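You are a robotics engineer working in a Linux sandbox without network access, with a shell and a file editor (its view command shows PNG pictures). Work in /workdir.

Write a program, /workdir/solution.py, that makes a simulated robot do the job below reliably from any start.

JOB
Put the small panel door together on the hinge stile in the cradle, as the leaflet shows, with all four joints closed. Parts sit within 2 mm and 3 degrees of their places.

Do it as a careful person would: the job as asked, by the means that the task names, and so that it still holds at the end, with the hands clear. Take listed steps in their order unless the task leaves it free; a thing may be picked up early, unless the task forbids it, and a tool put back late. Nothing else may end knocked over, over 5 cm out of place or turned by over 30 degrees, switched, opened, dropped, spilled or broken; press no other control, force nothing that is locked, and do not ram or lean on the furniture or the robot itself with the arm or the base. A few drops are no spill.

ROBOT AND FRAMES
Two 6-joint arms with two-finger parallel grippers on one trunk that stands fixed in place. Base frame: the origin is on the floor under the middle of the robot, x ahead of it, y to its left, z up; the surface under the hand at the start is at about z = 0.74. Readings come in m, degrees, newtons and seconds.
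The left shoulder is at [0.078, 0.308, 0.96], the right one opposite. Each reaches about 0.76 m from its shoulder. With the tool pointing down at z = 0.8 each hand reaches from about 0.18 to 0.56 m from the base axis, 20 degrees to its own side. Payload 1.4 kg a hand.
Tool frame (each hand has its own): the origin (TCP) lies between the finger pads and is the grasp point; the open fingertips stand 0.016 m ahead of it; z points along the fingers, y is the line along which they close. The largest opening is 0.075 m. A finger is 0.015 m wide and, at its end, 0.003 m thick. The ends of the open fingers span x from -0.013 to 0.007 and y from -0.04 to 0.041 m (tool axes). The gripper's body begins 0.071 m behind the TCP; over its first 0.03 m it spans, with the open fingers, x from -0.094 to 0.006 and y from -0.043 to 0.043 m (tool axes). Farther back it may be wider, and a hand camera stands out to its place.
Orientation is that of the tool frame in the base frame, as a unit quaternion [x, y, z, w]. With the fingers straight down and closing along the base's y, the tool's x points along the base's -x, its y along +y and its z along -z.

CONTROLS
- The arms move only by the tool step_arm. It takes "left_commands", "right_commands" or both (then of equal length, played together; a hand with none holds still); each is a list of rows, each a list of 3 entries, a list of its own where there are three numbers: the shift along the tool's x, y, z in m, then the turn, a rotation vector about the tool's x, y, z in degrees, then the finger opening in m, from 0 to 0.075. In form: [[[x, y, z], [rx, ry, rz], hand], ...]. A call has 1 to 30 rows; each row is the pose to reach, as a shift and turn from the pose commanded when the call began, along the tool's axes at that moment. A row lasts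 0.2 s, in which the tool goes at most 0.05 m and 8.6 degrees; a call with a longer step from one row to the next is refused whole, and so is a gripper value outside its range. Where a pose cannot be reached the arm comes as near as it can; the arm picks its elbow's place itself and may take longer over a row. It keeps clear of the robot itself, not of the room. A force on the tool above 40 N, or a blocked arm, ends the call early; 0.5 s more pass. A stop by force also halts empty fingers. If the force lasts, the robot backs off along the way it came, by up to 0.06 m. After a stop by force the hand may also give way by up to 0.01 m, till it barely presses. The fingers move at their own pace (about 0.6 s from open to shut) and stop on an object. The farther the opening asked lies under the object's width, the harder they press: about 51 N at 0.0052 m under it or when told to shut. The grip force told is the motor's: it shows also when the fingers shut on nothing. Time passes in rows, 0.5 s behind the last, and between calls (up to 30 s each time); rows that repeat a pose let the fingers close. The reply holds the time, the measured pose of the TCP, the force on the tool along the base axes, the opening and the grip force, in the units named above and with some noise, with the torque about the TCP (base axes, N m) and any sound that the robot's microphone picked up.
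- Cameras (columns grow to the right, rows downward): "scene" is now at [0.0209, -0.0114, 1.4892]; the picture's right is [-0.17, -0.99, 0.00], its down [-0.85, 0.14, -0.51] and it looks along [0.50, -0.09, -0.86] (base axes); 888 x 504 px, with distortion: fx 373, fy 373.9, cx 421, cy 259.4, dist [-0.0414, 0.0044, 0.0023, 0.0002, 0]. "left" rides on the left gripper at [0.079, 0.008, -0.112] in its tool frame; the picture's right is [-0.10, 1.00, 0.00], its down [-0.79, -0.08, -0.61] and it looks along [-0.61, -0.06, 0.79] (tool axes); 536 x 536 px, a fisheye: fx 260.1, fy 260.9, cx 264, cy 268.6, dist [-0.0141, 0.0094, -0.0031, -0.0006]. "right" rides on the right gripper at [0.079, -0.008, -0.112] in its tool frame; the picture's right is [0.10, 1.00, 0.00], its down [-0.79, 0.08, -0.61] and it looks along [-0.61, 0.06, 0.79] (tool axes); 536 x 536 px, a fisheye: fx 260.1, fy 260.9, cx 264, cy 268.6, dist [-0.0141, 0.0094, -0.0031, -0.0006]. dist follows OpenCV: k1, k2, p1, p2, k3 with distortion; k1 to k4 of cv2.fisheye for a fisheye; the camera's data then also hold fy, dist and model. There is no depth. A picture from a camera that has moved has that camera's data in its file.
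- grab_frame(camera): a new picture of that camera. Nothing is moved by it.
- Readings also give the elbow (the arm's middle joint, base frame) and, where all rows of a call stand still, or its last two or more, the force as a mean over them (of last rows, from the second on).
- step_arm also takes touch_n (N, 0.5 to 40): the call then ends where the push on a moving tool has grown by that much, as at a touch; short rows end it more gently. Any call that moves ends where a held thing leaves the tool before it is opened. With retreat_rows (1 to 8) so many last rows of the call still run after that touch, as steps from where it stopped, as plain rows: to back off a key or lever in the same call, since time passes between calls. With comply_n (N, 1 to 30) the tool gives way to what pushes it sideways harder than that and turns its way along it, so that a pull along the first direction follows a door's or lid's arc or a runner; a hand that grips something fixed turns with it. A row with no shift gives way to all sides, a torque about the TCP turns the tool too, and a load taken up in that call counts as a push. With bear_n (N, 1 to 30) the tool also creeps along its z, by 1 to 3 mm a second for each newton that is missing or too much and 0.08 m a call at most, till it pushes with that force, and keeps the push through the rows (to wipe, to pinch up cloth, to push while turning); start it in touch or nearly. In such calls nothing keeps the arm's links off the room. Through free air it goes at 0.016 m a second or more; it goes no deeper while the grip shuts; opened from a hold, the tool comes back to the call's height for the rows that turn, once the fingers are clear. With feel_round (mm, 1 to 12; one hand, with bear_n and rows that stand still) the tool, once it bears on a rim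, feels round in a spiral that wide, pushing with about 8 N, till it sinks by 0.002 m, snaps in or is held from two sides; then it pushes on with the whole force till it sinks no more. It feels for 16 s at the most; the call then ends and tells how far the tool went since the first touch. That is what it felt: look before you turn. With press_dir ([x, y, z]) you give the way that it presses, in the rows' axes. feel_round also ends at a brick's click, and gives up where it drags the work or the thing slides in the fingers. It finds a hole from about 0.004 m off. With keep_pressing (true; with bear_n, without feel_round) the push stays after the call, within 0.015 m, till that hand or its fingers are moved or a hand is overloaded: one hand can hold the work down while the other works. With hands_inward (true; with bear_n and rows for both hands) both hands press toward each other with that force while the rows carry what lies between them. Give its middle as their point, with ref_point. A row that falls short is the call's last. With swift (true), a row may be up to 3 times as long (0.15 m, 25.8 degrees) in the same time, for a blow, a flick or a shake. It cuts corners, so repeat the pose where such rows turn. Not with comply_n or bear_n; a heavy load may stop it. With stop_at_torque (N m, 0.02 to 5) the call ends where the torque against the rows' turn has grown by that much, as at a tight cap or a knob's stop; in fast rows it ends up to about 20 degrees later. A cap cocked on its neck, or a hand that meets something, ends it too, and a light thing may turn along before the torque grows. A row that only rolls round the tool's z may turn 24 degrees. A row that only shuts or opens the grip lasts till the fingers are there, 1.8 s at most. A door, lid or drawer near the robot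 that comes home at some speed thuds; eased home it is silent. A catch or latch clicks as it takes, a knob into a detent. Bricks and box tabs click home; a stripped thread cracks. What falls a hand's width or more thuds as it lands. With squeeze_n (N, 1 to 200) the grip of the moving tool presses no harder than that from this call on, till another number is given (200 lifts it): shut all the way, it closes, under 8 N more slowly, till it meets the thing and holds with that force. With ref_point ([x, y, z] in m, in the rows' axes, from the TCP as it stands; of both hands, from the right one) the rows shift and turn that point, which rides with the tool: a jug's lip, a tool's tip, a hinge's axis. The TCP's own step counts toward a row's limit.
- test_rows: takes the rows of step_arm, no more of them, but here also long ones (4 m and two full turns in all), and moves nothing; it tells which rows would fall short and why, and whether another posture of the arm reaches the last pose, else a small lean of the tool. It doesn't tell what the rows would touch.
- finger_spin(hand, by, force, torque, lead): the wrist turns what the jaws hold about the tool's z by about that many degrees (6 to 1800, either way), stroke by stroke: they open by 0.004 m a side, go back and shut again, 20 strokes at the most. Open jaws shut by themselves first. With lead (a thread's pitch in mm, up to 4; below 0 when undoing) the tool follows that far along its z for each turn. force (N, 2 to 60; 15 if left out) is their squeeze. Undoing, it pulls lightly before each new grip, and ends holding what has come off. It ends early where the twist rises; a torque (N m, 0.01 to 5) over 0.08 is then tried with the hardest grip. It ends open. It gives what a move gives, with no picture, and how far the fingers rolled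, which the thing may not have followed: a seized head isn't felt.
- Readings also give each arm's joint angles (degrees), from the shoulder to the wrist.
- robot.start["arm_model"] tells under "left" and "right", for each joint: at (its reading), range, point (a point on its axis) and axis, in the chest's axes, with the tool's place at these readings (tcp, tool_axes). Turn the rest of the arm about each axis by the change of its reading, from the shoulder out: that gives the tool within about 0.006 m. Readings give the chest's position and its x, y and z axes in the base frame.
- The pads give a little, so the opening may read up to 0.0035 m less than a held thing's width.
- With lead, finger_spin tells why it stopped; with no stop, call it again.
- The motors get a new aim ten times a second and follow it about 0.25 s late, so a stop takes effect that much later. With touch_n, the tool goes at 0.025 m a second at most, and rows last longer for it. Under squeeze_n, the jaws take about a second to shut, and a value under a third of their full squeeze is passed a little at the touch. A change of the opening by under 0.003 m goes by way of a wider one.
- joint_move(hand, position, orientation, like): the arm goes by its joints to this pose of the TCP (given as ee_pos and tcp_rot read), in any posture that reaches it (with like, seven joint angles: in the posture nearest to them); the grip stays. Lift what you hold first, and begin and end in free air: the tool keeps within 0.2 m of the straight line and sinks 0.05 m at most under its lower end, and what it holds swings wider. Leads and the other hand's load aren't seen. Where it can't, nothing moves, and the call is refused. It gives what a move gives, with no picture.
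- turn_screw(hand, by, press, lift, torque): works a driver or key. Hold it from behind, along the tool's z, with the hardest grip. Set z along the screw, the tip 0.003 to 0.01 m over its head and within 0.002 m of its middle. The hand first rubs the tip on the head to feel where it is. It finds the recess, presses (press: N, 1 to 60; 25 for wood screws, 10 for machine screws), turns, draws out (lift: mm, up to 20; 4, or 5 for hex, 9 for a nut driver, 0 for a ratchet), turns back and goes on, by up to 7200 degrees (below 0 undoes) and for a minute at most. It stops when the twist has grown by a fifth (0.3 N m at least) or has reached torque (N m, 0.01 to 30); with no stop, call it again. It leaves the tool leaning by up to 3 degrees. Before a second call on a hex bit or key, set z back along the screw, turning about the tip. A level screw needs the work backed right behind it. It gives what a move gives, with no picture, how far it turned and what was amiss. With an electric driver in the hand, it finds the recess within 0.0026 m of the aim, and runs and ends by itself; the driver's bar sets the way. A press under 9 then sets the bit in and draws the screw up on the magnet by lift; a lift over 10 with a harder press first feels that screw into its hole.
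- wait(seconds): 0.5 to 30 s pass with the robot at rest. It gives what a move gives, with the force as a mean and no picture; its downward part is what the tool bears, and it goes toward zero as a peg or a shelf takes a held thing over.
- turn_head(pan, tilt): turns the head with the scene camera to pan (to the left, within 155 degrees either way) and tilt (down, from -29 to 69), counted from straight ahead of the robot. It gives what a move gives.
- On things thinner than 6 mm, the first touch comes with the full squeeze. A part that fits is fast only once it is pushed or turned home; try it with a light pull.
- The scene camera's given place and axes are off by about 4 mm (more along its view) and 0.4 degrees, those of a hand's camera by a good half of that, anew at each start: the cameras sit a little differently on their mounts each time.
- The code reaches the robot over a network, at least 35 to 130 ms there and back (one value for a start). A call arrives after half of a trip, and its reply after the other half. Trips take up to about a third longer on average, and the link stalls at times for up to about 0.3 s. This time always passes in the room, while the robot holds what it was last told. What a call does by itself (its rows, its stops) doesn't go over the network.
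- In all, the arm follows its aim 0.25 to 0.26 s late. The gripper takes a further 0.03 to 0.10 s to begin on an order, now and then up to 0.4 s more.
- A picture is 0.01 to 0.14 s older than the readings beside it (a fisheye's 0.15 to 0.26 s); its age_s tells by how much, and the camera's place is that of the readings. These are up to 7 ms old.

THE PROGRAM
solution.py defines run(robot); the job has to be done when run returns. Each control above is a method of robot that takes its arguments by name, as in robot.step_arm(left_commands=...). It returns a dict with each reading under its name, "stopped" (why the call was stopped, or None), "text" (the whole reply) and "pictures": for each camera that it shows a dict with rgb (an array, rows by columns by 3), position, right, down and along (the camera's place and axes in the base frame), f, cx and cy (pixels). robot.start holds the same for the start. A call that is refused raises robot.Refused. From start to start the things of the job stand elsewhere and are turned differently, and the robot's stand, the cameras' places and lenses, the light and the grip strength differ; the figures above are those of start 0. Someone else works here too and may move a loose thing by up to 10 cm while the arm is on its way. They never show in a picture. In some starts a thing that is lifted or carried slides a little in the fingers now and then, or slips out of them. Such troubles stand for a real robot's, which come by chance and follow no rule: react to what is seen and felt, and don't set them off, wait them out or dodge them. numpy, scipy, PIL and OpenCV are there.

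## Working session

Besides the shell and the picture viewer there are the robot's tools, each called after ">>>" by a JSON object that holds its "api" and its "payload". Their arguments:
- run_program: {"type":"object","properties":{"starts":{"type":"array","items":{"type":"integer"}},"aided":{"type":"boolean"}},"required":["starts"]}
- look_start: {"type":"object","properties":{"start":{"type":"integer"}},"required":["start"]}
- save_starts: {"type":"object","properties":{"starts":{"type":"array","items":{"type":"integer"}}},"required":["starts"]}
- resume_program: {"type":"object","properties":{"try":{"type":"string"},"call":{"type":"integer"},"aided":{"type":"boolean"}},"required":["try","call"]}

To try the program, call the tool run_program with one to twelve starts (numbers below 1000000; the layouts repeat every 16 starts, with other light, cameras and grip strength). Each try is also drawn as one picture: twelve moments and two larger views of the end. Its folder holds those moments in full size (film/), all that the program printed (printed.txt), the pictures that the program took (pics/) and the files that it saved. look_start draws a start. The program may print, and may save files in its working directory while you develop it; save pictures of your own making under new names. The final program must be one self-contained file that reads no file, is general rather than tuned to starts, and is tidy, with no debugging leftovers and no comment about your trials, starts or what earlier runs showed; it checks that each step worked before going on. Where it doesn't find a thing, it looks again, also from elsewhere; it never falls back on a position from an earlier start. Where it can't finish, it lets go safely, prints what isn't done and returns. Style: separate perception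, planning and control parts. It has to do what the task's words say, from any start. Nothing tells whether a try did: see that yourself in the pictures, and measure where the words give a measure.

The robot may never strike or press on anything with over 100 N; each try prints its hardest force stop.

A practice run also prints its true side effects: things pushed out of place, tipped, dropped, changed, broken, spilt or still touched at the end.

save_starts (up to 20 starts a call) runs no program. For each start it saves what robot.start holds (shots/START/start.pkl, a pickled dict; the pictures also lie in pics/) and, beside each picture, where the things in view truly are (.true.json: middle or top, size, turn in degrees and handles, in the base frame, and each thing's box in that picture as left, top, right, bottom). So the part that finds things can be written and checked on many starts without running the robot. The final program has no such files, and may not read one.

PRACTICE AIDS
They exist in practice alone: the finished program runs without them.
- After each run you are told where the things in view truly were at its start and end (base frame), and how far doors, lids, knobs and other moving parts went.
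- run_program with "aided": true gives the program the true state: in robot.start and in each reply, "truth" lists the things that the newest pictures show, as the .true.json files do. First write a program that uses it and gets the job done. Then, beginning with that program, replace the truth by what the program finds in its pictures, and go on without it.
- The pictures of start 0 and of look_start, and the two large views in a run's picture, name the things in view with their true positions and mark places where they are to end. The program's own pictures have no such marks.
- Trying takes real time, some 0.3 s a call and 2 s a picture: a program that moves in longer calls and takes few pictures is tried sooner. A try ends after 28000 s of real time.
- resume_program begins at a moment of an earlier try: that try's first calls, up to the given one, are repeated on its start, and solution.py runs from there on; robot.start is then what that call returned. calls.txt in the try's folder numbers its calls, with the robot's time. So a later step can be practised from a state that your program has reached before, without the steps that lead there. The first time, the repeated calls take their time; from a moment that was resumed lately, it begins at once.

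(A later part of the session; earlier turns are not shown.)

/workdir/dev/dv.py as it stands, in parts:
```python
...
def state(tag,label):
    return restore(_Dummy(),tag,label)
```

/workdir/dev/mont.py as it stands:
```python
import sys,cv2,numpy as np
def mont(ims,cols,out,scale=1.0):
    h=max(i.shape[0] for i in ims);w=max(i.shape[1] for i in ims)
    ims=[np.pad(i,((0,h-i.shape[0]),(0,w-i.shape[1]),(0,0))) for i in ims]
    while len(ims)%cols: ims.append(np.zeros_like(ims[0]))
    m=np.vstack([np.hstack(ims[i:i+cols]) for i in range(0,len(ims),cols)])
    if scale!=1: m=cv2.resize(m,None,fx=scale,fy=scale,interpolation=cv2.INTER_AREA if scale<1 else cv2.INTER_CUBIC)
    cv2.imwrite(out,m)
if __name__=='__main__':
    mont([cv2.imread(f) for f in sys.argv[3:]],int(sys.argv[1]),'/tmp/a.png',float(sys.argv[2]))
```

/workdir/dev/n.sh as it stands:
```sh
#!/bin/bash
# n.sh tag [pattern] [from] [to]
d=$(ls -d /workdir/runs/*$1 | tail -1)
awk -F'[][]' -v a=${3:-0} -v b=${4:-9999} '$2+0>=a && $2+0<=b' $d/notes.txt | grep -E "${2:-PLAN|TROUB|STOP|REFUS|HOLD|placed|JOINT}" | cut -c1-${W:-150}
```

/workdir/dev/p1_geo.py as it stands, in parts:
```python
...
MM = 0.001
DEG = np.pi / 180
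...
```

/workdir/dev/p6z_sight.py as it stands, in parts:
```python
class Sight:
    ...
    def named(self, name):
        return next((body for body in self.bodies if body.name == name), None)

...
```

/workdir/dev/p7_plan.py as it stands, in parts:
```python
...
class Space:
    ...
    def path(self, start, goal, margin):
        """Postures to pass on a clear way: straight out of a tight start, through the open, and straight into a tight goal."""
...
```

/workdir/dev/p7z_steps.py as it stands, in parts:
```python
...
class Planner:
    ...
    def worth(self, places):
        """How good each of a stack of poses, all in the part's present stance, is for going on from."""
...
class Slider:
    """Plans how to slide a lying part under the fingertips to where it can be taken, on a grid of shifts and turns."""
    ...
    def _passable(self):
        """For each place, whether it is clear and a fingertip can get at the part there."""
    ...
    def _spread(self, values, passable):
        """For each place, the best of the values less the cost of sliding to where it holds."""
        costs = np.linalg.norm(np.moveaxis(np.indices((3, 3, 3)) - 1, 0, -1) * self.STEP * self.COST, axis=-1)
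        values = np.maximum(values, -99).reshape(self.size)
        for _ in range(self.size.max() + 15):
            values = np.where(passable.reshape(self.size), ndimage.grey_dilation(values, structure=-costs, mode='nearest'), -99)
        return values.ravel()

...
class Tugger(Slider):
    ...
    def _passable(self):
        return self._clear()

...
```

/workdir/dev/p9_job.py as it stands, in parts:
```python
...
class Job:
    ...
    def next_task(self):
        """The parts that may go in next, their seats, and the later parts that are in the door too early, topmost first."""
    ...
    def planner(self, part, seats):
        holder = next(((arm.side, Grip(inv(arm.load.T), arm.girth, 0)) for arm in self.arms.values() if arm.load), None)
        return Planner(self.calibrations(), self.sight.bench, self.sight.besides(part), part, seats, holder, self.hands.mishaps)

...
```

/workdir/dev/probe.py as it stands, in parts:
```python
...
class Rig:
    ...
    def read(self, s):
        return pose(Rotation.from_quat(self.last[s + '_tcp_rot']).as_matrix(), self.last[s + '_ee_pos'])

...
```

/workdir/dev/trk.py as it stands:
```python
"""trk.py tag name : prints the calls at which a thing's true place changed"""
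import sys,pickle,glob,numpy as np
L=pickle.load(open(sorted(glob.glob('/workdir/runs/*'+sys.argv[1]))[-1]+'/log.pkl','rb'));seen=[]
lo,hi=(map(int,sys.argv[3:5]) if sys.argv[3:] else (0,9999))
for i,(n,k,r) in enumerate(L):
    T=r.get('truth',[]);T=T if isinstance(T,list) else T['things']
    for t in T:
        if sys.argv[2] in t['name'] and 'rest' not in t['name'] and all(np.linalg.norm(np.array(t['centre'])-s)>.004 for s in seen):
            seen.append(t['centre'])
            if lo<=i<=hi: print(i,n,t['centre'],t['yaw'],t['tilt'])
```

View /workdir/runs/044_start292/film.png

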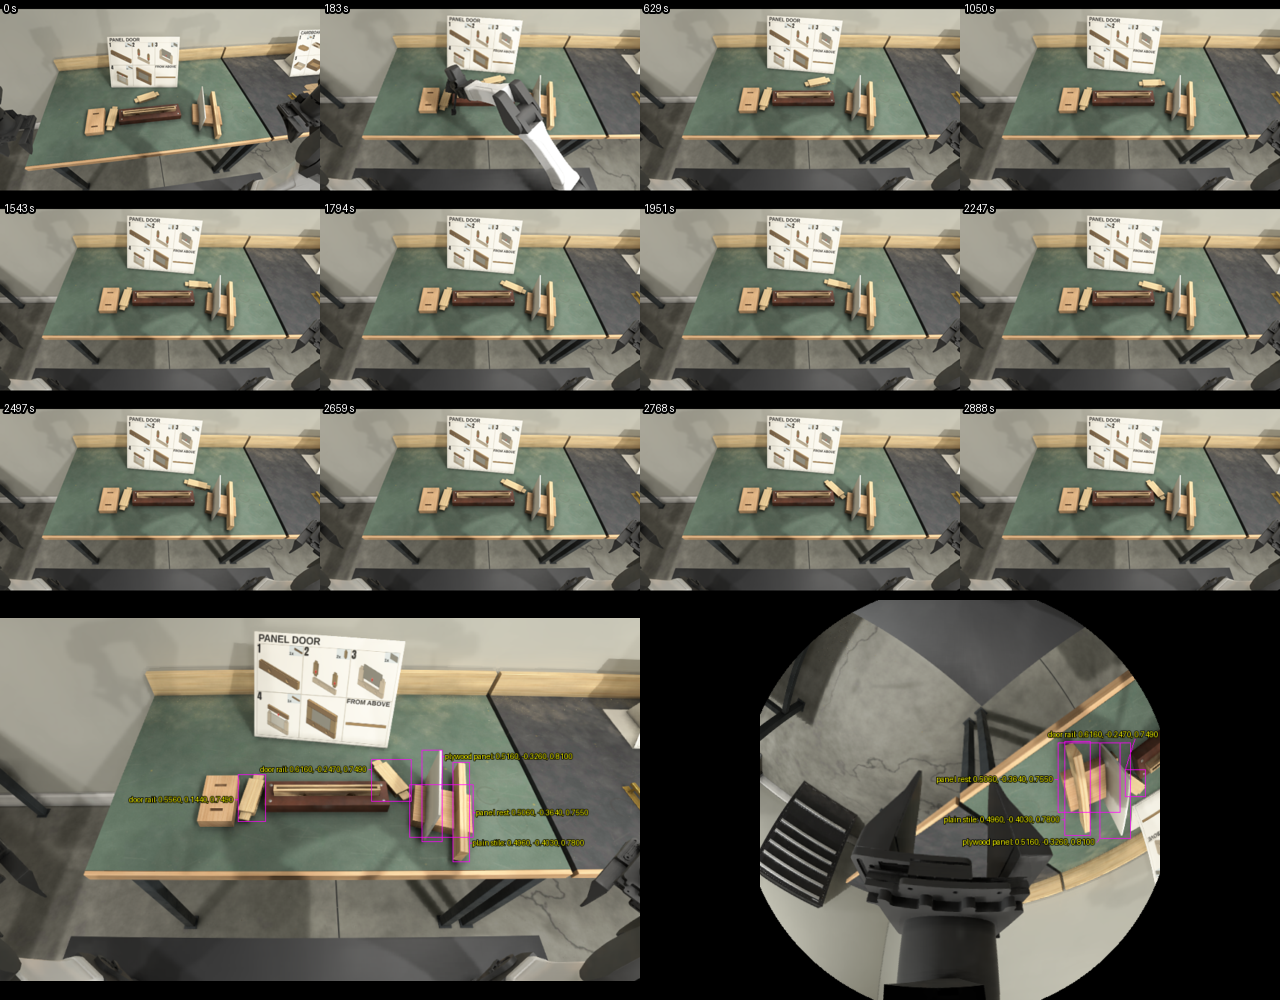

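```bash
cd /workdir/dev; cat slidetest.py; cat dv.py; python trk.py 044_start292 'door rail' 0 965 | head -120; ls /workdir/runs/044_start292/state* | head -80 | xargs -n1 basename | tr '\n' ' '
```

```text
from plantest import *
def sim(i,n,T=None,seated=(),steps=6):
    bench,B,C=layout(i);F=[Seat.in_door(RAIL,C,e) for e in (-1,1)]
    for m,e in seated: B[m].T=F[e].home
    F=[f for e,f in enumerate(F) if e not in [x[1] for x in seated]] if n[0]=='r' else [Seat.in_door(B[n].shape,C)]
    if n=='stile': B['panel'].T=Seat.in_door(PANEL,C).home
    if T is not None: B[n].T=T
    print('==',i,n,B[n].T[:2,3])
    for k in range(steps):
        t=time.time();p=Planner(cal,bench,[b for b in B.values() if b is not B[n]],B[n],F).plan();print('   ',say(p,B[n],C),round(time.time()-t),'s',flush=True)
        if not p.steps: break
        s=p.steps[-1]
        if s[0] in ('drag','tug'): B[n].T=blend(B[n].T,s[2][-1]@inv(s[2][0])@B[n].T,.92)
        elif len(s[2].goals)==1: B[n].T=s[3]
        else: break
def flat(sh,x,y,yaw): return spun(stance(sh,0,90)[None],np.array([yaw*DEG]),[x,y,0])[0]
if __name__=='__main__':
    for i in (0,4,7):
        B=layout(i)[1];sim(i,max(('rail 1','rail 2'),key=lambda n:B[n].T[0,3]))
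    sim(1,'rail 2',flat(RAIL,.626,.032,-5),[('rail 1',1)])
    both=[('rail 1',1),('rail 2',0)]
    sim(13,'panel',flat(PANEL,.39,-.05,20),both);sim(3,'panel',flat(PANEL,.42,-.1,70),both)
import glob,os,pickle,sys,json,time
_d=os.path.dirname(os.path.abspath(__file__))
for _f in sorted(glob.glob(_d+'/p[0-9]*_*.py')): exec(compile(open(_f).read(),_f,'exec'))
from mont import mont
np.set_printoptions(precision=2,suppress=True,linewidth=170)
exec(open(_d+'/d_show.py').read())
def frames(run,cam=None):
    L=pickle.load(open(glob.glob(f'{_d}/../runs/{run}*/log.pkl')[0],'rb'));last=None;out=[]
    for n,kw,r in L:
        if 'left_ee_pos' in r: last=r
        for c,p in r.get('pictures',{}).items():
            if cam in (None,c): out.append((c,p,last,kw))
    return out
def mkview(c,p,last):
    v=View(p);v.side=None if c=='scene' else c
    if v.side:
        v.q=joints(c,v.read@inv(camera_mount(c)))
        v.cover([v.image_of(apply(inv(camera_mount(c)),wire(h))) for h in hand_outline(last[c+'_grip_width'])],3)
    return v
def armcov(v,deg=2.):
    J=jacobian(v.side,v.q,v.T[:3,3]);return J@np.diag((np.array([.5,.5,.5,1,1,1])*deg*DEG)**2)@J.T+spread(2,.3)
def localize(v,bodies,cov,others=()):
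    T0=v.T.copy();best=None
    for T in search(v,cov,[v],bodies,others):
        v.T=T;f=Fit([v],bodies,others).loosen(v,cov,T0).solve();s=f.support()
        if best is None or s[0]*s[1]>best[0]: best=(s[0]*s[1],v.T,s,f)
    v.T=best[1];return best[2]
def dims(fits,shape,fixed,names=None):
    """joint solve of plane offsets of a shape"""
    planes=sorted({(k,round(p[k]*1000,2)) for p,q,n1,n2,c in shape.lines for k in range(3) if p[k]==q[k]})
    P=len(planes);H=np.eye(P)*1e4;g=np.zeros(P)
    for f in fits:
        n=6*len(f.nodes);A=np.zeros((n+P,n+P));b=np.zeros(n+P);A[:n,:n]=np.linalg.inv(f.cov)-f.seen
        for e in f.edges:
            pts,gap,w=e.residuals(1.2);sl=e.gradient(pts);J=np.zeros((len(pts),n+P))
            for node,sg in ((e.body,1),(e.view,-1)):
                if node in f.nodes: J[:,f._columns(node)]=sg*np.hstack([sl,np.cross(pts-node.T[:3,3],sl)])
            if e.body.shape is shape:
                loc=sl@e.body.T[:3,:3]
                for j,(k,c) in enumerate(planes):
                    m=(np.abs(e.local[:,k]*1000-c)<1e-3)&(shape.along[e.index,k]==0);J[m,n+j]=loc[m,k]
            A+=(J.T*w)@J/.36;b+=(J.T*w)@gap/.36
        K=A[n:,:n]@np.linalg.inv(A[:n,:n]);H+=A[n:,n:]-K@A[:n,n:];g+=b[n:]-K@b[:n]
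    for j,p in enumerate(planes):
        if p in fixed: H[j,j]+=1e12
    C=np.linalg.inv(H);d=C@g
    print('  '.join(f"{'xyz'[k]}{c:g}:{c+x*1e3:.2f}({s*1e3:.2f})" for (k,c),x,s in zip(planes,d,np.sqrt(np.diag(C)))))
def Y(yaw,p): return pose(rot(UP*yaw*DEG),p)
def truth(i):
    T={}
    for c in ['scene','left','right']:
        for t in json.load(open(f'{_d}/../shots/{i}/pics/000_{c}.true.json'))['things']: T[(t['name'],tuple(t['centre']))]=t
    B={};rails=[]
    for t in T.values():
        n,c=t['name'],np.array(t['centre'])
        if n=='hinge stile': B['cradle']=Body('cradle',CRADLE,Y(t['yaw'],[*c[:2],.797]))
        elif n=='door rail': rails.append(t)
        else:
            k,sh={'plywood panel':('panel',PANEL),'plain stile':('stile',STILE),'rail rest':('rail rest',RAIL_REST),'panel rest':('panel rest',PANEL_REST)}[n];B[k]=Body(k,sh,Y(t['yaw'],c))
    if 'cradle' not in B: B['cradle']=Body('cradle',CRADLE,Y(-90,{3:[.55,-.01,.797],9:[.55,.04,.797]}[i]))
    return B,rails

def rundir(tag):
    return sorted(glob.glob(f'{_d}/../runs/*{tag}'))[-1]
def getlog(tag): return pickle.load(open(rundir(tag)+'/log.pkl','rb'))

class _Dummy:
    Refused=type('Refused',(Exception,),{})
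def state(tag,label):
    return restore(_Dummy(),tag,label)
0 start [0.68, -0.057, 0.749] -164.0 90
0 start [0.556, 0.144, 0.749] -101.0 90
53 step_arm [0.684, -0.126, 0.749] -164.0 90
86 step_arm [0.648, -0.182, 0.749] -178.0 90
87 step_arm [0.625, -0.219, 0.749] 169.0 90
107 step_arm [0.641, -0.269, 0.749] -178.0 90
129 step_arm [0.66, -0.26, 0.749] -173.0 90
150 step_arm [0.648, -0.221, 0.749] -162.0 90
181 step_arm [0.664, -0.19, 0.749] -155.0 90
212 step_arm [0.674, -0.151, 0.749] -165.0 90
234 step_arm [0.683, -0.166, 0.749] -158.0 90
249 step_arm [0.658, -0.203, 0.749] 174.0 90
250 step_arm [0.643, -0.216, 0.749] 170.0 90
274 step_arm [0.652, -0.269, 0.749] 179.0 90
341 step_arm [0.665, -0.253, 0.749] -176.0 90
354 step_arm [0.662, -0.235, 0.749] -178.0 90
396 step_arm [0.676, -0.235, 0.749] -175.0 90
409 step_arm [0.67, -0.233, 0.749] 178.0 90
422 step_arm [0.646, -0.236, 0.749] 164.0 90
435 step_arm [0.641, -0.264, 0.749] 176.0 90
448 step_arm [0.642, -0.245, 0.749] 173.0 90
461 step_arm [0.636, -0.247, 0.749] 168.0 90
474 step_arm [0.645, -0.266, 0.749] 177.0 90
488 step_arm [0.655, -0.249, 0.749] 177.0 90
502 step_arm [0.646, -0.243, 0.749] 169.0 90
541 step_arm [0.674, -0.262, 0.749] 177.0 90
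568 step_arm [0.651, -0.253, 0.749] 166.0 90
582 step_arm [0.673, -0.246, 0.749] 171.0 90
595 step_arm [0.633, -0.236, 0.749] 150.0 90
608 step_arm [0.636, -0.257, 0.749] 154.0 90
620 step_arm [0.648, -0.256, 0.749] 149.0 90
647 step_arm [0.655, -0.264, 0.749] 162.0 90
660 step_arm [0.636, -0.227, 0.749] 160.0 90
675 step_arm [0.639, -0.19, 0.749] 166.0 90
676 step_arm [0.641, -0.181, 0.749] 169.0 90
699 step_arm [0.642, -0.235, 0.749] 169.0 90
719 step_arm [0.641, -0.239, 0.749] 169.0 90
736 step_arm [0.643, -0.23, 0.749] 165.0 90
762 step_arm [0.628, -0.231, 0.749] 157.0 90
788 step_arm [0.616, -0.236, 0.749] 137.0 90
801 step_arm [0.646, -0.249, 0.749] 151.0 90
844 step_arm [0.649, -0.246, 0.749] 160.0 90
897 step_arm [0.651, -0.238, 0.749] 140.0 90
920 step_arm [0.618, -0.243, 0.749] 125.0 90
948 step_arm [0.627, -0.244, 0.749] 122.0 90
961 step_arm [0.616, -0.247, 0.749] 118.0 90
state_done109.pkl state_done131.pkl state_done215.pkl state_done237.pkl state_done276.pkl state_done289.pkl state_done303.pkl state_done316.pkl state_done329.pkl state_done343.pkl state_done356.pkl state_done370.pkl state_done384.pkl state_done398.pkl state_done411.pkl state_done424.pkl state_done437.pkl state_done450.pkl state_done463.pkl state_done476.pkl state_done490.pkl state_done504.pkl state_done517.pkl state_done530.pkl state_done543.pkl state_done556.pkl state_done570.pkl state_done584.pkl state_done597.pkl state_done610.pkl state_done622.pkl state_done636.pkl state_done649.pkl state_done662.pkl state_done701.pkl state_done721.pkl state_done738.pkl state_done751.pkl state_done764.pkl state_done777.pkl state_done790.pkl state_done803.pkl state_done818.pkl state_done833.pkl state_done846.pkl state_done860.pkl state_done872.pkl state_done886.pkl state_done89.pkl state_done899.pkl state_done910.pkl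 state_done922.pkl state_done936.pkl state_done950.pkl state_done963.pkl 
```

```bash
cd /workdir/dev; cat p8z_hands.py
```

```text
# ======================================================================================================
# Control: looking, taking, sliding and fitting
# ======================================================================================================

PARKED = np.array([-55, -12, 115, 72, 90, 0]) * DEG


class Hands:
    """Carries out the steps of a plan with both arms, watching each as it goes."""

    def __init__(self, arms, sight):
        self.arms, self.sight = arms, sight
        self.purpose, self.mishaps = None, []

    def other(self, arm):
        return next(a for a in self.arms.values() if a is not arm)

    def space(self, arm, alone=False):
        other = self.other(arm)
        centres, radii = Space(other.calibration, None, [], other.width, other.load).balls(other.q[None])
        return Space(arm.calibration, self.sight.bench, self.sight.bodies, arm.width, arm.load, None if alone else (centres[0], radii))

    def travel(self, arm, q):
        arm.calibration.correct()
        arm.play([posture + arm.bias for posture in self.space(arm).path(arm.q, q, arm.margin)])

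    def park(self, arm):
        if np.abs(arm.q - PARKED).max() > 5 * DEG:
            self.travel(arm, PARKED)

    def go(self, arm, T):
        """Travels to the true tool pose T and comes to rest there."""
        arm.calibration.correct()
        q = arm.calibration.joints(T)
        if arm.calibration.slack(q) < -1.5:
            raise Trouble(f'the {arm.side} arm cannot reach')
        self.travel(arm, q)
        arm.settle([q])

    def withdraw(self, arm):
        """Draws a hand that is among things straight out."""
        arm.tremble(self.space(arm).way_out(arm.q, 0.02), 4)

    def peek(self, arms, targets, merit, distance, unsure=(), room=0.01):
        """Looks at the target points with whichever of the arms gets the best view of them. Returns the fit."""
        options = []
        for arm in arms:
            arm.calibration.correct()
            options.append((*viewpoint(self.space(arm, True), arm.q, targets, self.sight.bodies, merit, arm.margin + room, distance), arm))
        _, q, arm = max(options, key=lambda option: option[0])
        if q is None:
            raise Trouble('there is no place to look from')
        self.park(self.other(arm))
        self.travel(arm, q)
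        arm.settle([q], tries=1)
        return self.sight.look([arm], unsure)

    def _behold(self, arm, part, unsure=False):
        """Looks at a part that the hand is closing in on, and forgets its place if it is not there."""
        if not self.sight.confirms(part, self.sight.look([arm], [part] * unsure), 40):
            part.doubtful = True
            raise Trouble(f'the {part.name} is not where it was')

    def _grasp(self, arm, part, grip):
        arm.set_grip(grip.opening)
        arm.calibration.correct()
        askew = grip.askew is not None
        stops = [backed(grip.askew if askew else grip.T, distance) for distance in (0.04, 0.018, 0)]
        way = self.space(arm).way_out(arm.calibration.joints(part.T @ stops[0]), 0.02)
        if len(way) > 2:
            stops.insert(0, inv(part.T) @ arm.calibration.tool(way[-1]))
        self.go(arm, part.T @ stops[0])
        part.cov = part.cov + spread([3, 3, 1], [0.5, 0.5, 2])
        self._behold(arm, part, True)
        for stop in stops[1:]:
            arm.glide(part.T @ stop)
            self._behold(arm, part)
        if apart(arm.tool, part.T @ stops[-1])[0] > 2 * MM:
            arm.glide(part.T @ stops[-1])
        note('before close', difference(arm.tool, part.T @ stops[-1]) / ([MM] * 3 + [DEG] * 3))  #D
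        for opening in np.arange(grip.opening, 0.012, -0.005)[1:] if askew else []:
            arm.set_grip(opening)
        arm.set_grip(0)
        note('width', arm.width)  #D
        if not grip.width - 4 * MM < arm.width < (grip.opening - 6 * MM if askew else grip.width + 2 * MM):
            arm.set_grip(grip.opening)
            part.doubtful = True
            raise Trouble(f'the {arm.side} hand did not get hold of the {part.name}')
        self.sight.bodies.remove(part)
        part.anchor = None
        arm.load, arm.girth = part.at(inv(grip.T) if askew else inv(arm.tool) @ part.T), grip.width

    def _let_go(self, arm, opening):
        arm.load = None
        arm.set_grip(opening)
        arm.tremble(arm.line(backed(arm.tool, 0.04)), 0)

    def look_over(self, arm):
        """Lets the other hand see the held part from the side and against the bench, where a slide or a pivot shows."""
        watcher, held, bench = self.other(arm), arm.held, self.sight.bench
        watcher.calibration.correct()

        def merit(eyes):
            rays = held.corners - eyes[:, None]
            behind = eyes[:, None] + rays * ((TABLE_Z - eyes[:, 2:]) / np.minimum(rays[..., 2], -1e-3))[..., None]
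            frontal = np.abs(directions(eyes - held.T[:3, 3]) @ arm.tool[:3, 1])
            return 5 * np.minimum(frontal, 0.7) + 2 * (bench.inside(behind) > 0).mean(1)

        links = [Body('link', LINK, pose(None, centre)) for centre in arm.links()[0][2:]]
        hiders = self.sight.bodies + links + [Body('hand', HAND_BLOCKS, arm.tool)]
        q = viewpoint(self.space(watcher), watcher.q, held.corners, hiders, merit, 0.05, (0.2, 0.33))[1]
        if q is not None:
            self.travel(watcher, q)
            watcher.settle([q], tries=1)
            self.sight.find_load(arm, watcher)

    def check_load(self, arm, eyes=None):
        """Measures how a part sits in the hand, searching more widely if it is not seen where it was."""
        for doubt in (spread(3, 3), spread(8, 8)):
            arm.load.cov = doubt
            self.sight.look(eyes or [arm])
            if not arm.load.doubtful:
                return
        raise Trouble(f'the {arm.load.name} is not as it should be in the hand')

    def set_down_here(self, arm):
        """Lowers the held part straight onto whatever is under it and lets go."""
        drops = np.array([raised(arm.tool, -drop) for drop in np.arange(0, 0.3, 3 * MM)])
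        q, room, gap = self.space(arm).rate(drops)
        way = q[:max(1, np.cumprod((room > 0) & (gap > min(gap[0], 0) - MM)).sum())]
        arm.tremble(way, 2)
        self._let_go(arm, arm.girth + 0.02)

    def follow(self, part, steps):
        """Does the steps; the side and tool pose at which one goes wrong are kept, so that the next plan tries another."""
        try:
            for action, *details in steps:
                getattr(self, action)(part, *details)
        except Trouble:
            self.mishaps.append(self.purpose)
            raise

    def take(self, part, side, grip, rise):
        arm, self.purpose = self.arms[side], (side, part.T @ grip.T)
        self.park(self.other(arm))
        self._grasp(arm, part, grip)
        T0 = arm.load.T  #D
        arm.tremble(arm.line(raised(arm.tool, rise), 4 * MM), 6)
        self.check_load(arm)
        note('in hand', difference(arm.load.T, T0) / ([MM] * 3 + [DEG] * 3), tru(self, arm.held))  #D

    def hand_over(self, part, side, T, grip):
        giver, taker = self.arms[side], self.other(self.arms[side])
        self.go(giver, T @ inv(giver.load.T))
        self.look_over(giver)
        if giver.load.doubtful:
            self.check_load(giver)
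        part.T, part.cov, load, giver.load = giver.held.T, spread(4, 1.5), giver.load, None
        self.sight.bodies.append(part)
        try:
            self._grasp(taker, part, grip)
        except Trouble:
            self.sight.bodies.remove(part)
            giver.load = load
            raise
        self._let_go(giver, giver.girth + 0.028)
        self.check_load(taker)
        self.park(giver)

    def _hover(self, arm, part, T, width):
        """Brings a hand to T, near a lying part, and has it look at the part."""
        self.park(self.other(arm))
        arm.set_grip(width)
        self.go(arm, T)
        part.cov = part.cov + spread([3, 3, 1], [0.5, 0.5, 2])
        self._behold(arm, part, True)

    @staticmethod
    def _sweep(arm, part, way, force):
        """Moves a hand through the tool poses in way, bearing down with the force, and expects the part to follow."""
        start, shares = arm.tool, np.linspace(0, 1, 2 + int(np.dot(apart(*way[:2]), [1 / (6 * MM), 1 / (3 * DEG)])))[1:]
        trail = arm.calibration.joints(np.array([blend(a, b, s) for a, b in zip(way, way[1:]) for s in shares]))
        if not (arm.calibration.slack(trail) > -4).all():
            raise Trouble(f'the {arm.side} arm cannot reach')
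        arm.tremble([q + arm.effort(-force * UP, apply(arm.calibration.tool(q), 0.016 * UP), q) for q in trail], 3)
        move = difference(arm.tool @ inv(start) @ part.T, part.T) * (0.9 if force else 1)
        part.T, part.cov = nudged(part.T, move * [1, 1, 0, 0, 0, 1]), spread([10, 10, 0.5], [0.5, 0.5, 10])

    def drag(self, part, side, way, width):
        """Slides a lying part along the way under the fingertips."""
        arm, planned, self.purpose = self.arms[side], part.T, (side, way[0])
        self._hover(arm, part, raised(way[0], 0.02), width)
        way = pose(None, (part.T - planned)[:3, 3] * [1, 1, 0]) @ way
        arm.glide(raised(way[0], 3 * MM))
        arm.tremble(arm.line(way[0]), 4, arm.effort(-5 * UP, apply(way[0], 0.016 * UP)))
        self._sweep(arm, part, way, 5)
        arm.tremble(arm.line(raised(arm.tool, 0.02)), 6)
        self._behold(arm, part, True)

    def tug(self, part, side, way, width):
        """Works the lower finger under a rail's tenon, pinches that and draws the rail along the way."""
        arm, grip, self.purpose = self.arms[side], inv(part.T) @ way[0], (side, way[0])
        heading = unit(way[0][:3, 2] * [1, 1, 0])
        self._hover(arm, part, shifted(way[0], 0.02 * UP - 0.028 * heading), width)
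        arm.glide(shifted(part.T @ grip, 3 * MM * UP - 0.018 * heading))
        self._behold(arm, part)
        way = pose(None, (part.T @ grip - way[0])[:3, 3]) @ way
        for short in np.arange(15, -1, -3) * MM:  # In short hops, as a fingertip jams when it is pushed along the bench.
            T = shifted(way[0], -short * heading)
            arm.tremble(arm.line(T)[-1:], 8, arm.effort(-1.5 * UP, apply(T, 0.016 * UP)))
            note('tug in', difference(arm.tool, T) / ([MM] * 3 + [DEG] * 3), arm.force, arm.width)  #D
            if difference(T, arm.tool)[:3] @ heading > 5 * MM:
                raise Trouble(f'the {side} arm is held back')
        try:
            arm.set_grip(0, squeeze_n=6)  # A firm pinch would roll the rail out of the fingers.
            note('tug width', arm.width)  #D
            if arm.width < 3 * MM:
                raise Trouble(f'the {side} hand did not get hold of the {part.name}')
            self._sweep(arm, part, way, 0)
            note('tug end', arm.width, difference(arm.tool, way[-1]) / ([MM] * 3 + [DEG] * 3))  #D
        finally:
            arm.set_grip(width, squeeze_n=200)
        arm.tremble(arm.line(backed(arm.tool, 0.04)), 6)
        self._behold(arm, part, True)

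    def _watcher(self, arm, seat):
        """Puts the other hand's camera where it sees the part's feet across the holding hand's line of sight."""
        watcher = self.other(arm)
        watcher.calibration.correct()
        feet = seat.feet + max(seat.top - 0.012, 0) * UP
        spot = feet.mean(0)
        targets = (feet[:, None] + np.array(list(itertools.product((-1, 1), repeat=3))) * 0.02).reshape(-1, 3)
        own = unit((arm.calibration.camera(arm.q)[:3, 3] - spot) * [1, 1, 0])
        way = arm.calibration.joints(np.array([raised(arm.tool, -drop) for drop in np.linspace(0, seat.top + 0.01, 4)] + [backed(arm.tool, 0.04)]))
        centres, radii = self.space(arm).balls(way[np.isfinite(way).all(1)])
        space = self.space(watcher)
        space.other = np.vstack(centres), np.tile(radii, len(centres))

        def merit(eyes):
            sight = directions(eyes - spot)
            return 4 * np.minimum(np.abs(np.cross(sight, own)[:, 2]), 0.75) - 12 * np.linalg.norm(eyes - spot, axis=1)

        hiders = self.sight.bodies + [Body('hand', HAND_BLOCKS, raised(arm.tool, -0.012))]
        q = viewpoint(space, watcher.q, targets, hiders, merit, 0.025, (0.12, 0.25))[1]
        if q is None:
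            return []
        self.travel(watcher, q)
        watcher.settle([q], tries=1)
        note('watcher', (watcher.calibration.camera(q)[:3, 3] - spot) @ seat.axes / MM, 'own', own @ seat.axes)  #D
        return [watcher]

    def _letting_go_height(self, arm, seat, goal, planned):
        """How far short of the goal the part has to be let go, as it now sits in the fingers, for the hand to stay off things."""
        heights = np.arange(planned, seat.guided, 3 * MM)
        tools = np.array([raised(goal, height) for height in heights]) @ inv(arm.load.T)
        gap = Space(arm.calibration, self.sight.bench, self.sight.bodies, arm.width).clearance(arm.calibration.joints(tools))
        gap = np.minimum(np.nan_to_num(gap, nan=-1), 2 * MM)
        note('  letting go', planned / MM, gap / MM)  #D
        if gap.max() < -2 * MM:
            raise Trouble(f'the {arm.side} hand is in the way of the {arm.load.name}')
        return heights[np.argmax(gap > gap.max() - MM)]

    def fit(self, part, side, seat, goal, short, opening):
        """Lowers the held part into a seat, station by station, lets go short of it by so much and backs away."""
        arm, sight = self.arms[side], self.sight
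        self.purpose = side, goal @ inv(arm.load.T)
        hand = (goal @ inv(arm.load.T) @ pose(None, -0.1 * UP))[:3, 3]
        far_first = 1 if seat.entered or np.argmax(np.linalg.norm(seat.feet - hand, axis=1)) == 0 else -1

        def station_at(heights):
            return np.outer(np.maximum(heights[::far_first], short), UP)

        def tool_at(offsets):
            return seat.pose(goal, offsets) @ inv(arm.load.T)

        def measure():
            fit = sight.look(eyes)
            for body in sight.bodies:
                if body.anchor and sight.misses(body, fit):
                    body.doubtful = True
                    raise Trouble(f'the {body.name} is no longer in its place')
            if arm.load.doubtful:
                self.check_load(arm, eyes)
            offsets = seat.offsets(arm.held.T)
            note('    feet', (offsets / MM).ravel(), 'tilt', rotvec(inv(goal) @ arm.held.T) / DEG, 'F', arm.force, tru(self, arm.held))  #D
            return offsets

        def line_up(offsets):
            for _ in range(4):
                arm.glide(tool_at(offsets))
                if np.abs(measure() - offsets)[:, :2].max() < 0.9 * MM:
                    break

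        def feel_for_way(station, now, attempt):
            """Rubs the feet that are stuck to and fro under a light push, across the seat or along it."""
            stuck, across = now - station[:, 2] > 3 * MM, attempt % 2 == 0
            resting, push = np.outer(np.maximum(station[:, 2], now - 1.5 * MM), UP), 1.5 + 0.3 * attempt
            sideways, spot = (EY if across else EX) * seat.snug, (seat.feet + np.outer(now, UP))[stuck].mean(0)
            swing, sway = np.outer(stuck | (not across), sideways) * (2.5 + 0.4 * attempt) * MM, np.sin(np.linspace(0, 4 * np.pi, 21))
            way = arm.calibration.joints(np.array([tool_at(resting + s * swing) for s in sway]))
            way += np.outer(sway, arm.effort(min(0.12 * attempt, 0.45) * push * seat.axes @ sideways, spot))
            arm.tremble(way, 2, arm.effort(-push * UP, spot))
            note('  jiggled', attempt, (seat.offsets(arm.held.T) / MM).ravel())  #D

        def lower(station):
            """Returns whether the part got down to the station without straying from the seat."""
            note('  station', station[:, 2] / MM)  #D
            for attempt in range(7):
                arm.tremble(arm.line(tool_at(station - 2 * MM * UP * (not seat.snug)), 2.5 * MM), 6)
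                offsets = measure()
                now, astray = offsets[:, 2], np.abs(offsets[:, :2]).max() * seat.snug
                if (now - station[:, 2]).max() < (3 if len(eyes) == 2 and attempt < 5 else 5.5 if attempt or not seat.snug else 3) * MM:
                    return astray < 9 * MM
                if astray > (9 if attempt < 2 else 4.5) * MM or attempt == 6:
                    return False
                if attempt % 3 == 2 and seat.snug:
                    arm.tremble(arm.line(tool_at(np.outer(now + 4 * MM, UP))), 8)
                    measure()
                feel_for_way(station, now, attempt)

        hover = station_at(seat.heights[0])
        if not seat.entered:
            rises = (0.002, 0.007, 0.012, 0.018, 0.025, 0.035)
            approach = max(rises, key=lambda rise: min(arm.calibration.room(raised(tool_at(hover), rise)), 2) + rise)
            self.go(arm, raised(tool_at(hover), approach))
        eyes = [arm] + (self._watcher(arm, seat) if seat.snug else [])
        arm.load.cov = spread(3, 3)
        measure()
        if seat.snug and arm.load.groove < -1:
            raise Trouble(f'the groove of the {part.name} faces the wrong way')
        for _ in range(3):
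            if seat.snug and not seat.entered:
                line_up(hover)
                short = self._letting_go_height(arm, seat, goal, short)
            checkpoint(self, 'hover_' + part.name[0] + part.name[-1])  #D
            stations = [station_at(heights) for heights in seat.heights]
            if all(lower(station) for station, above in zip(stations[1:], stations) if (station != above).any()):
                break
            if not seat.entered and seat.holds(arm.held.T, seat.guided):
                short = seat.offsets(arm.held.T)[:, 2].max()
                note('  LET GO EARLY')  #D
                break
            note('  AGAIN')  #D
            arm.tremble(arm.line(raised(arm.tool, (hover - seat.offsets(arm.held.T))[:, 2].max()), 3 * MM), 4)
            measure()
        else:
            arm.load.groove = min(arm.load.groove, 0.5)
            raise Trouble(f'the {part.name} does not go in')
        part.groove = arm.load.groove
        part.T, part.cov = goal, spread([0.6, 0.6, 0.6 + 0.2 * short / MM], 0.4) if seat.snug else spread([2, 2, 0.3], [0.3, 0.3, 2])
        sight.bodies.append(part)
        self._let_go(arm, opening)
        arm.settle([arm.aim - arm.bias], tries=1)
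        seen = sight.confirms(part, sight.look(eyes, [part]))
        note('placed', (seat.offsets(part.T) / MM).ravel(), tru(self, part))  #D
        if not seen:
            part.doubtful = True
            raise Trouble(f'the {part.name} is not where it was put')
        part.anchor = (spread([1, 1, 0.6], [1, 1, 0.7], goal), goal) if seat.snug and seat.holds(part.T) else None

    def press(self, side, T, force):
        """Pushes straight down with the shut fingertips, which touch at the tool pose T."""
        arm = self.arms[side]
        self.park(self.other(arm))
        arm.set_grip(0)
        self.go(arm, raised(T, 0.025))
        self.sight.look([arm])
        arm.glide(raised(T, 4 * MM))
        way, tips = arm.line(T), apply(T, 0.016 * UP)
        for share in (0.3, 0.65, 1, 0.5, 0):
            arm.tremble(way, 3, arm.effort(-share * force * UP, tips))
            note('  press', share, difference(arm.tool, T)[:3] / MM, arm.force)  #D
            way = way[-1:]
        arm.tremble(arm.line(raised(T, 0.025)), 0)
```

```bash
cd /workdir/dev; cat d_show.py | head -60; cat tugtest.py; cat > s292.py <<'E'
from dv import *
J=state('044_start292',sys.argv[1])
part=J.sight.named('rail 1');parts,seats,_=J.next_task()
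for b in J.sight.bodies: print(b.name,b.T[:3,3],np.arctan2(b.T[1,0],b.T[0,0])/DEG)
P=J.planner(part,seats)
print('mishaps',len(P.mishaps))
t=time.time()
S=Slider(P,0);passable=S._passable();print('passable',passable.mean(),time.time()-t)
passable[S.here]=True
cost=-S._spread(np.where(np.arange(len(passable))==S.here,0.,-99),passable)
cells=np.flatnonzero(cost<50);print('reachable',len(cells))
t=time.time()
w=np.concatenate([P.worth(S.places[cells[i:i+400]]) for i in range(0,len(cells),400)]);print('worth',time.time()-t)
o=np.argsort(-(w-cost[cells]))
print(np.isfinite(w).sum())
for k in o[:30]: print(S.moves[cells[k]]/[MM,MM,DEG],S.places[cells[k],:2,3],round(w[k],2),round(cost[cells[k]],2))
E
python s292.py done276
```

```text
def show(view,bodies,S=2,crop=None,others=(),pad=25):
    im=view.lens['rgb'][...,::-1].copy()
    im[view.free<.5]=(im[view.free<.5]*.6+[60,0,40]).astype(np.uint8)
    im=cv2.resize(im,None,fx=S,fy=S,interpolation=cv2.INTER_CUBIC);allp=[]
    for b in bodies:
        e=Edges(view,b,[*bodies,*others],spacing=3)
        if not len(e): continue
        e.measure(3);_,gap,w=e.residuals(.8);allp.append(e.pixels)
        for u,ww in zip(e.pixels,w):
            cv2.circle(im,tuple(np.round(((u+.5)*S-.5)*16).astype(int)),16,(255,255,0) if ww>.15 else (255,0,255),-1,cv2.LINE_AA,4)
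    if crop is True and allp:
        a=np.vstack(allp);lo=np.maximum(a.min(0)-pad,0).astype(int);hi=(a.max(0)+pad).astype(int);crop=(*lo,*hi)
    if crop and crop is not True: im=im[int(crop[1]*S):int(crop[3]*S),int(crop[0]*S):int(crop[2]*S)]
    return im
def fitto(im,w,h):
    s=min(w/im.shape[1],h/im.shape[0]);return cv2.resize(im,None,fx=s,fy=s,interpolation=cv2.INTER_AREA if s<1 else cv2.INTER_CUBIC)

_NOTES=[];_SNAP=[0]
def note(*a):
    line=f'[{_calls()}] '+' '.join(str(x) for x in a)
    if _OUT:
        with open(_OUT+'/notes.txt','a') as f: f.write(line+'\n')
    else: print(line)
_calls=lambda:0
_OUT=None
def snap(fit):
    for v in fit.views:
        _SNAP[0]+=1
        cv2.imwrite(f'{_OUT or "/tmp"}/fit{_calls():03d}_{_SNAP[0]%10}.jpg',show(v,fit.bodies,2,others=[b for b in fit.all if b not in fit.bodies]))
import pickle as _pk
def checkpoint(job,label):
    job=JOB
    names={id(v):k for k,v in globals().items() if isinstance(v,(Shape,type)) and getattr(v,'__module__','')!='builtins' and k[0]!='_' and k[0].isupper() and k!='Rotation'}
    class P(_pk.Pickler):
        def persistent_id(s,o):
            if o is job.robot: return 'robot'
            if isinstance(o,(Fit,)): return 'None'
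            return names.get(id(o))
    with open(f'{_OUT}/state_{label}.pkl','wb') as f: P(f).dump(job)
    note('CHECKPOINT',label)
def restore(robot,tag,label):
    import glob
    class U(_pk.Unpickler):
        def find_class(s,m,n): return robot.Refused if n=='Refused' else super().find_class(m,n)
        def persistent_load(s,k): return robot if k=='robot' else None if k=='None' else globals()[k]
    job=U(open(sorted(glob.glob(f'/workdir/runs/{tag}*'))[-1]+f'/state_{label}.pkl','rb')).load();globals()['JOB']=job
    return job
def truths(job):
    out=[]
    for n,k,r in JOB.robot.log[::-1][:60]:
        if 'truth' in r and n in ('grab_frame','start'): out+=r['truth'] if isinstance(r['truth'],list) else r['truth']['things']
    return out
def tru(job,b):
    """true centre of body b relative to the hinge stile, cradle axes, mm"""
    T=truths(job);name={'r':'door rail','p':'plywood panel','s':'plain stile'}[b.name[0]];C=job.sight.named('cradle').T
    h=[t for t in T if t['name']=='hinge stile']
    if h: job._h=np.array([*h[0]['centre'][:2],.797])
    if not hasattr(job,'_h'): return ''
    for t in T:
        d=(t['centre']-job._h)@C[:3,:3];mine=apply(inv(C),b.T[:3,3])
from slidetest import *
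for i,x,y,yaw in ((7,.749,.226,0),(9,.813,.355,10),(9,.79,.3,-30),(9,.81,.3,90),(4,.80,.2,50)):
    B=layout(i)[1];n=max(('rail 1','rail 2'),key=lambda n:B[n].T[0,3]);m='rail 1' if n=='rail 2' else 'rail 2'
    sim(i,n,flat(RAIL,x,y,yaw),[(m,0)],3)
cradle [ 0.55 -0.06  0.8 ] -89.92722048588332
leaflet [ 0.8  -0.06  0.79] -96.62600160633619
panel rest [ 0.51 -0.37  0.75] -14.662643127814649
panel [ 0.52 -0.33  0.81] -14.735511823629228
stile [ 0.5  -0.41  0.78] -14.084233881728316
rail rest [0.54 0.23 0.75] 89.76031677834756
rail 2 [0.56 0.14 0.75] -100.78146323449376
rail 1 [ 0.66 -0.27  0.75] 178.47041165281553
mishaps 4
passable 0.1515094041409831 0.6128711700439453
reachable 990
worth 0.2554609775543213
138
[  0. -15.  60.] [ 0.66 -0.29] -2.0 0.27
[ 15. -15.  60.] [ 0.67 -0.29] -2.02 0.28
[15.  0. 60.] [ 0.67 -0.27] -2.06 0.27
[ 0.  0. 75.] [ 0.66 -0.27] -2.03 0.35
[15. 15. 60.] [ 0.67 -0.26] -2.12 0.28
[ 15. -15.  75.] [ 0.67 -0.29] -2.08 0.35
[ 15.  30. -75.] [ 0.67 -0.24] -2.11 0.36
[  15.  -15. -105.] [ 0.67 -0.29] -2.0 0.48
[ 30. 135.  90.] [ 0.69 -0.14] -2.0 0.61
[15.  0. 90.] [ 0.67 -0.27] -2.21 0.4
[ 30. 150.  90.] [ 0.69 -0.12] -2.0 0.62
[15. 15. 90.] [ 0.67 -0.26] -2.24 0.41
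[ 15.  30. 105.] [ 0.67 -0.24] -2.16 0.49
[-45.   0. -90.] [ 0.61 -0.27] -2.19 0.46
[ 30. 165.  90.] [ 0.69 -0.11] -2.0 0.66
[-45.   0.  90.] [ 0.61 -0.27] -2.19 0.47
[  0.  30. -75.] [ 0.66 -0.24] -2.32 0.35
[15.  0. 75.] [ 0.67 -0.27] -2.35 0.34
[ 75. -30.  75.] [ 0.73 -0.3 ] -2.3 0.39
[-15.   0.  75.] [ 0.64 -0.27] -2.35 0.36
[ 30. -15.  75.] [ 0.69 -0.29] -2.35 0.36
[30.  0. 75.] [ 0.69 -0.27] -2.36 0.35
[ 0.  0. 90.] [ 0.66 -0.27] -2.3 0.41
[-30.  15.  90.] [ 0.63 -0.26] -2.29 0.44
[-30.   0.  75.] [ 0.63 -0.27] -2.35 0.39
[ 30. 180.  90.] [ 0.69 -0.09] -2.06 0.7
[  0.  15. -90.] [ 0.66 -0.26] -2.35 0.4
[ 15.   0. -90.] [ 0.67 -0.27] -2.35 0.4
[ 30. -15.  90.] [ 0.69 -0.29] -2.33 0.42
[  0.  30. 105.] [ 0.66 -0.24] -2.26 0.5
```

```bash
cd /workdir/dev; cat p8_control.py; W=200 ./n.sh 044_start292 '.' 225 238; cat v.py
```

```text
# ======================================================================================================
# Control: moving the arms
# ======================================================================================================

class Arm:
    """Drives one arm by its joint angles and keeps track of what it was told and what it holds."""

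    TREMOR = np.array([0.42, 1.1, -0.9, 0.65, 0.55, 0.55]) * DEG

    def __init__(self, robot, side):
        self.robot, self.side, self.calibration = robot, side, Calibration(side)
        self.grip, self.load, self.girth, self.bias = OPEN, None, 0, np.zeros(6)
        self._note(robot.start)
        self.aim = self.q

    def _note(self, reply):
        T = pose(Rotation.from_quat(reply[self.side + '_tcp_rot']).as_matrix(), reply[self.side + '_ee_pos'])
        q = joints(self.side, T)
        read = np.delete(reply[self.side + '_joint angles'], 2) * DEG
        self.q = q if np.abs(q - read).max() < 0.5 * DEG else read
        self.width = reply[self.side + '_grip_width']
        self.force = np.array(reply[self.side + '_ft_force'])  #D

    @property
    def tool(self):
        return self.calibration.tool(self.q)

    @property
    def margin(self):
        """The room to keep from things on the way, which shrinks as the arm is calibrated."""
        return 0.02 + 0.035 / (1 + len(self.calibration.postures)) ** 2

    @property
    def held(self):
        return self.load.at(self.tool @ self.load.T)

    def links(self):
        centres, radii = arm_balls(self.side, (self.q + self.calibration.bend(self.q))[None])
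        return apply(self.calibration.base, centres[0]), radii

    def synchronise(self):
        """Commands the present pose outright, so that later steps count from a known one."""
        self.aim, self.bias = np.clip(self.q, Q_LOW + DEG, Q_HIGH - DEG), np.zeros(6)
        T = forward(self.side, self.aim)
        try:
            self._note(self.robot.joint_move(hand=self.side, position=T[:3, 3].tolist(),
                                             orientation=Rotation.from_matrix(T[:3, :3]).as_quat().tolist()))
        except self.robot.Refused:
            pass

    def play(self, postures, **options):
        """Passes through the postures, one row each unless a step is too long for that."""
        rows, last = [], self.aim
        for q in postures:
            q = np.clip(q, Q_LOW + 0.3 * DEG, Q_HIGH - 0.3 * DEG)
            q[2] = max(q[2], FOREARM_SET + 4 * DEG)
            for count in itertools.count(1):
                steps = np.linspace(last, q, count + 1)
                tools = forward(self.side, steps)
                moves = np.array([apart(a, b) for a, b in zip(tools, tools[1:])])
                if (moves.max(0) <= [0.04, 8 * DEG]).all() and np.abs(q - last).max() / count < 12 * DEG:
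                    break
            rows += list(steps[1:])
            last = q
        for first in range(0, len(rows), 30):
            back, batch = inv(forward(self.side, self.aim)), rows[first:first + 30]
            commands = [[D[:3, 3].tolist(), (rotvec(D) / DEG).tolist(), self.grip] for D in back @ forward(self.side, batch)]
            reply = self.robot.step_arm(**{self.side + '_commands': commands}, **options)
            self._note(reply)
            self.aim = self.q if reply['stopped'] else batch[-1]
            if self.load and self.width < 0.35 * self.girth:
                name, self.load = self.load.name, None
                raise Trouble(f'the {name} has slipped out of the {self.side} hand')
            if reply['stopped']:
                raise Trouble(f'the {self.side} arm was stopped: {reply["stopped"]}')
            if 'out of reach' in reply['text']:
                raise Trouble(f'the {self.side} arm fell short')

    def tremble(self, way, fading=10, lead=0):
        """Follows the readings in way with a tremor, which frees the joints of their friction and then fades."""
        rows = np.array(list(way) + [way[-1]] * (fading + 1)) + self.bias + lead
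        size = np.concatenate([np.full(len(way), 0.9), np.linspace(1, 0.35, fading), [0]])
        self.play(rows + np.outer(size * (-1) ** (np.arange(len(rows)) // 2), self.TREMOR))

    def settle(self, way, tolerance=1.2 * MM, tries=2):
        """Follows the readings in way through free air and comes to rest at the last, learning the joints' sag."""
        for _ in range(tries):
            self.tremble(way)
            error = way[-1] - self.q
            shift, turn = apart(forward(self.side, way[-1]), forward(self.side, self.q))
            if shift > 4 * MM: note('  settle', error / DEG * 10, f'{shift / MM:.1f}mm {turn / DEG:.2f}', 'bias', self.bias / DEG * 10)  #D
            if shift > 18 * MM or turn > 4 * DEG:
                raise Trouble(f'the {self.side} arm is held back')
            self.bias = np.clip(self.bias + np.where(np.abs(error) > 0.3 * DEG, 0.8, 0.5) * error, -2.2 * DEG, 2.2 * DEG)
            if shift + 0.08 * turn < tolerance:
                break
            way = way[-1:]

    def line(self, T, step=6 * MM):
        """Readings along the straight way from the present true pose to T."""
        start = self.tool
        shift, turn = apart(T, start)
        count = max(1, int(np.ceil(max(shift / step, turn / (step / 0.15)))))
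        q = self.calibration.joints(np.array([blend(start, T, (i + 1) / count) for i in range(count)]))
        if not (self.calibration.slack(q) > -2).all():
            raise Trouble(f'the {self.side} arm cannot reach')
        return list(q)

    def glide(self, T, **options):
        """Goes straight through free air to the true pose T."""
        self.settle(self.line(T), **options)

    def effort(self, force, point, q=None):
        """The lead of the command over the joints, now or at q, at which the tool exerts a force at a point."""
        return jacobian(self.side, self.q if q is None else q, point)[:3].T @ force / STIFFNESS

    def set_grip(self, opening, **options):
        self.grip = float(np.clip(opening, 0, OPEN))
        self.play([self.aim] * 3, **options)


[225] look ['r'] ['[-0.6  1.  -0.4 -0.1 -0.3 -0. ]'] ce:0.50/267 pt:0.70/15 pl:0.48/57 r1:0.72/131
[225]   confirms rail 1 0.72 131 1.0
[225] groove rail 1 2.0 true 1.0
[225] PLAN rail 1 -3.7 drag r by [  0. -15.  60.] tilt 43 w0.055
[230] look ['r'] ['[ 0.7 -1.6 -0.8  0.2 -0.5  0.4]'] ce:0.64/350 r1:0.67/120
[230]   confirms rail 1 0.67 120 1.0
[237] look ['r'] ['[ 1.3 -0.1  0.4 -0.1  0.2 -0.1]'] ce:0.41/223 rt:0.55/21 r2:0.54/19 r1:0.70/190
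[237]   confirms rail 1 0.7 190 1.0
[237] CHECKPOINT done237
# v.py tag call [call...] -> /tmp/a.jpg of the fit pictures
import cv2,numpy as np,glob,sys
d=sorted(glob.glob('/workdir/runs/*'+sys.argv[1]))[-1]
a=[cv2.imread(f)[:820] for c in sys.argv[2:] for f in sorted(glob.glob(f'{d}/fit{int(c):03d}_*.jpg'))]
n=min(len(a),2 if len(a) in(2,4) else 3);a+=[a[0]*0]*(-len(a)%n)
im=np.vstack([np.hstack(a[i:i+n]) for i in range(0,len(a),n)]);s=min(1,1400/im.shape[1])
cv2.imwrite('/tmp/a.jpg',cv2.resize(im,None,fx=s,fy=s,interpolation=cv2.INTER_AREA))
```

```bash
cd /workdir/dev; python v.py 044_start292 230 237 311 316; cat > dragstat.py <<'E'
"""planned versus true turn of each drag"""
import glob,re,pickle,numpy as np,sys,os
for d in sorted(glob.glob('/workdir/runs/0[2-9]*_start*')):
    if sys.argv[1:] and not any(a in d for a in sys.argv[1:]): continue
    if not os.path.exists(d+'/notes.txt'): continue
    N=open(d+'/notes.txt').read().splitlines()
    P=[(int(m[1]),m[2],m[3],np.array(m[4].split(),float),m[5],m[6]) for l in N if (m:=re.match(r'\[(\d+)\] PLAN (rail \d) \S+ drag (.) by \[(.*?)\] tilt (\d+) w(\S+)',l))]
    P=[p for p in P if abs(p[3][2])>20]
    if not P: continue
    try: L=pickle.load(open(d+'/log.pkl','rb'))
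    except Exception: continue
    def rails(i,step):
        while 0<=i<len(L):
            T=L[i][2].get('truth',[]);T=T if isinstance(T,list) else T['things']
            R=[t for t in T if t['name']=='door rail']
            if len(R)==2: return R
            i+=step
    ends=[int(m[1]) for l in N if (m:=re.match(r'\[(\d+)\] (stock|PLAN)',l))]
    out=[]
    for c,n,s,mv,tilt,w in P:
        e=next((x for x in ends if x>c),None)
        if e is None: continue
        a,b=rails(c,-1),rails(e-1,1)
        if not a or not b: continue
        k=np.argmax([np.linalg.norm(np.subtract(x['centre'],y['centre']))+abs((x['yaw']-y['yaw']+180)%360-180)/1000 for x,y in zip(a,b)])
        out.append(f"{s}{tilt}:{mv[2]:.0f}>{(b[k]['yaw']-a[k]['yaw']+180)%360-180:.0f}")
    print(os.path.basename(d),' '.join(out))
E
timeout 500 python dragstat.py
```

```text
041_start276 l43:-30>-15
041_start279 l43:45>25
041_start281 l43:-30>-11
041_start287 l32:45>20
044_start289 l20:30>7
044_start292 r43:-60>-27 r43:30>13 r43:30>5 r43:60>11 r43:60>7 r43:-60>-10 r43:60>7 r43:-75>-32 r32:30>9 r39:30>1 r39:-30>-1 r43:-45>-7 r43:-45>-14 r43:30>12 r43:-30>-3 r32:-45>-5 r32:30>9 r39:30>0 r32:-45>-8 r32:30>5 r32:30>1 r39:30>2 r43:-45>-20 r32:45>9 r39:45>5 r43:-45>-21 r32:30>4 r32:45>3 r32:45>10 r39:75>9 r39:-45>-4 r32:-30>-4 r39:-45>-11 r32:-45>-9 r32:60>14 r32:45>8 r43:-30>-7 r43:-30>-4 r39:-30>-3 r32:-45>-13 r32:-30>-2
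044_start295 l43:45>22
044_start298 l43:-45>99 l39:-45>-2 l39:-45>-2 l39:45>-178
```

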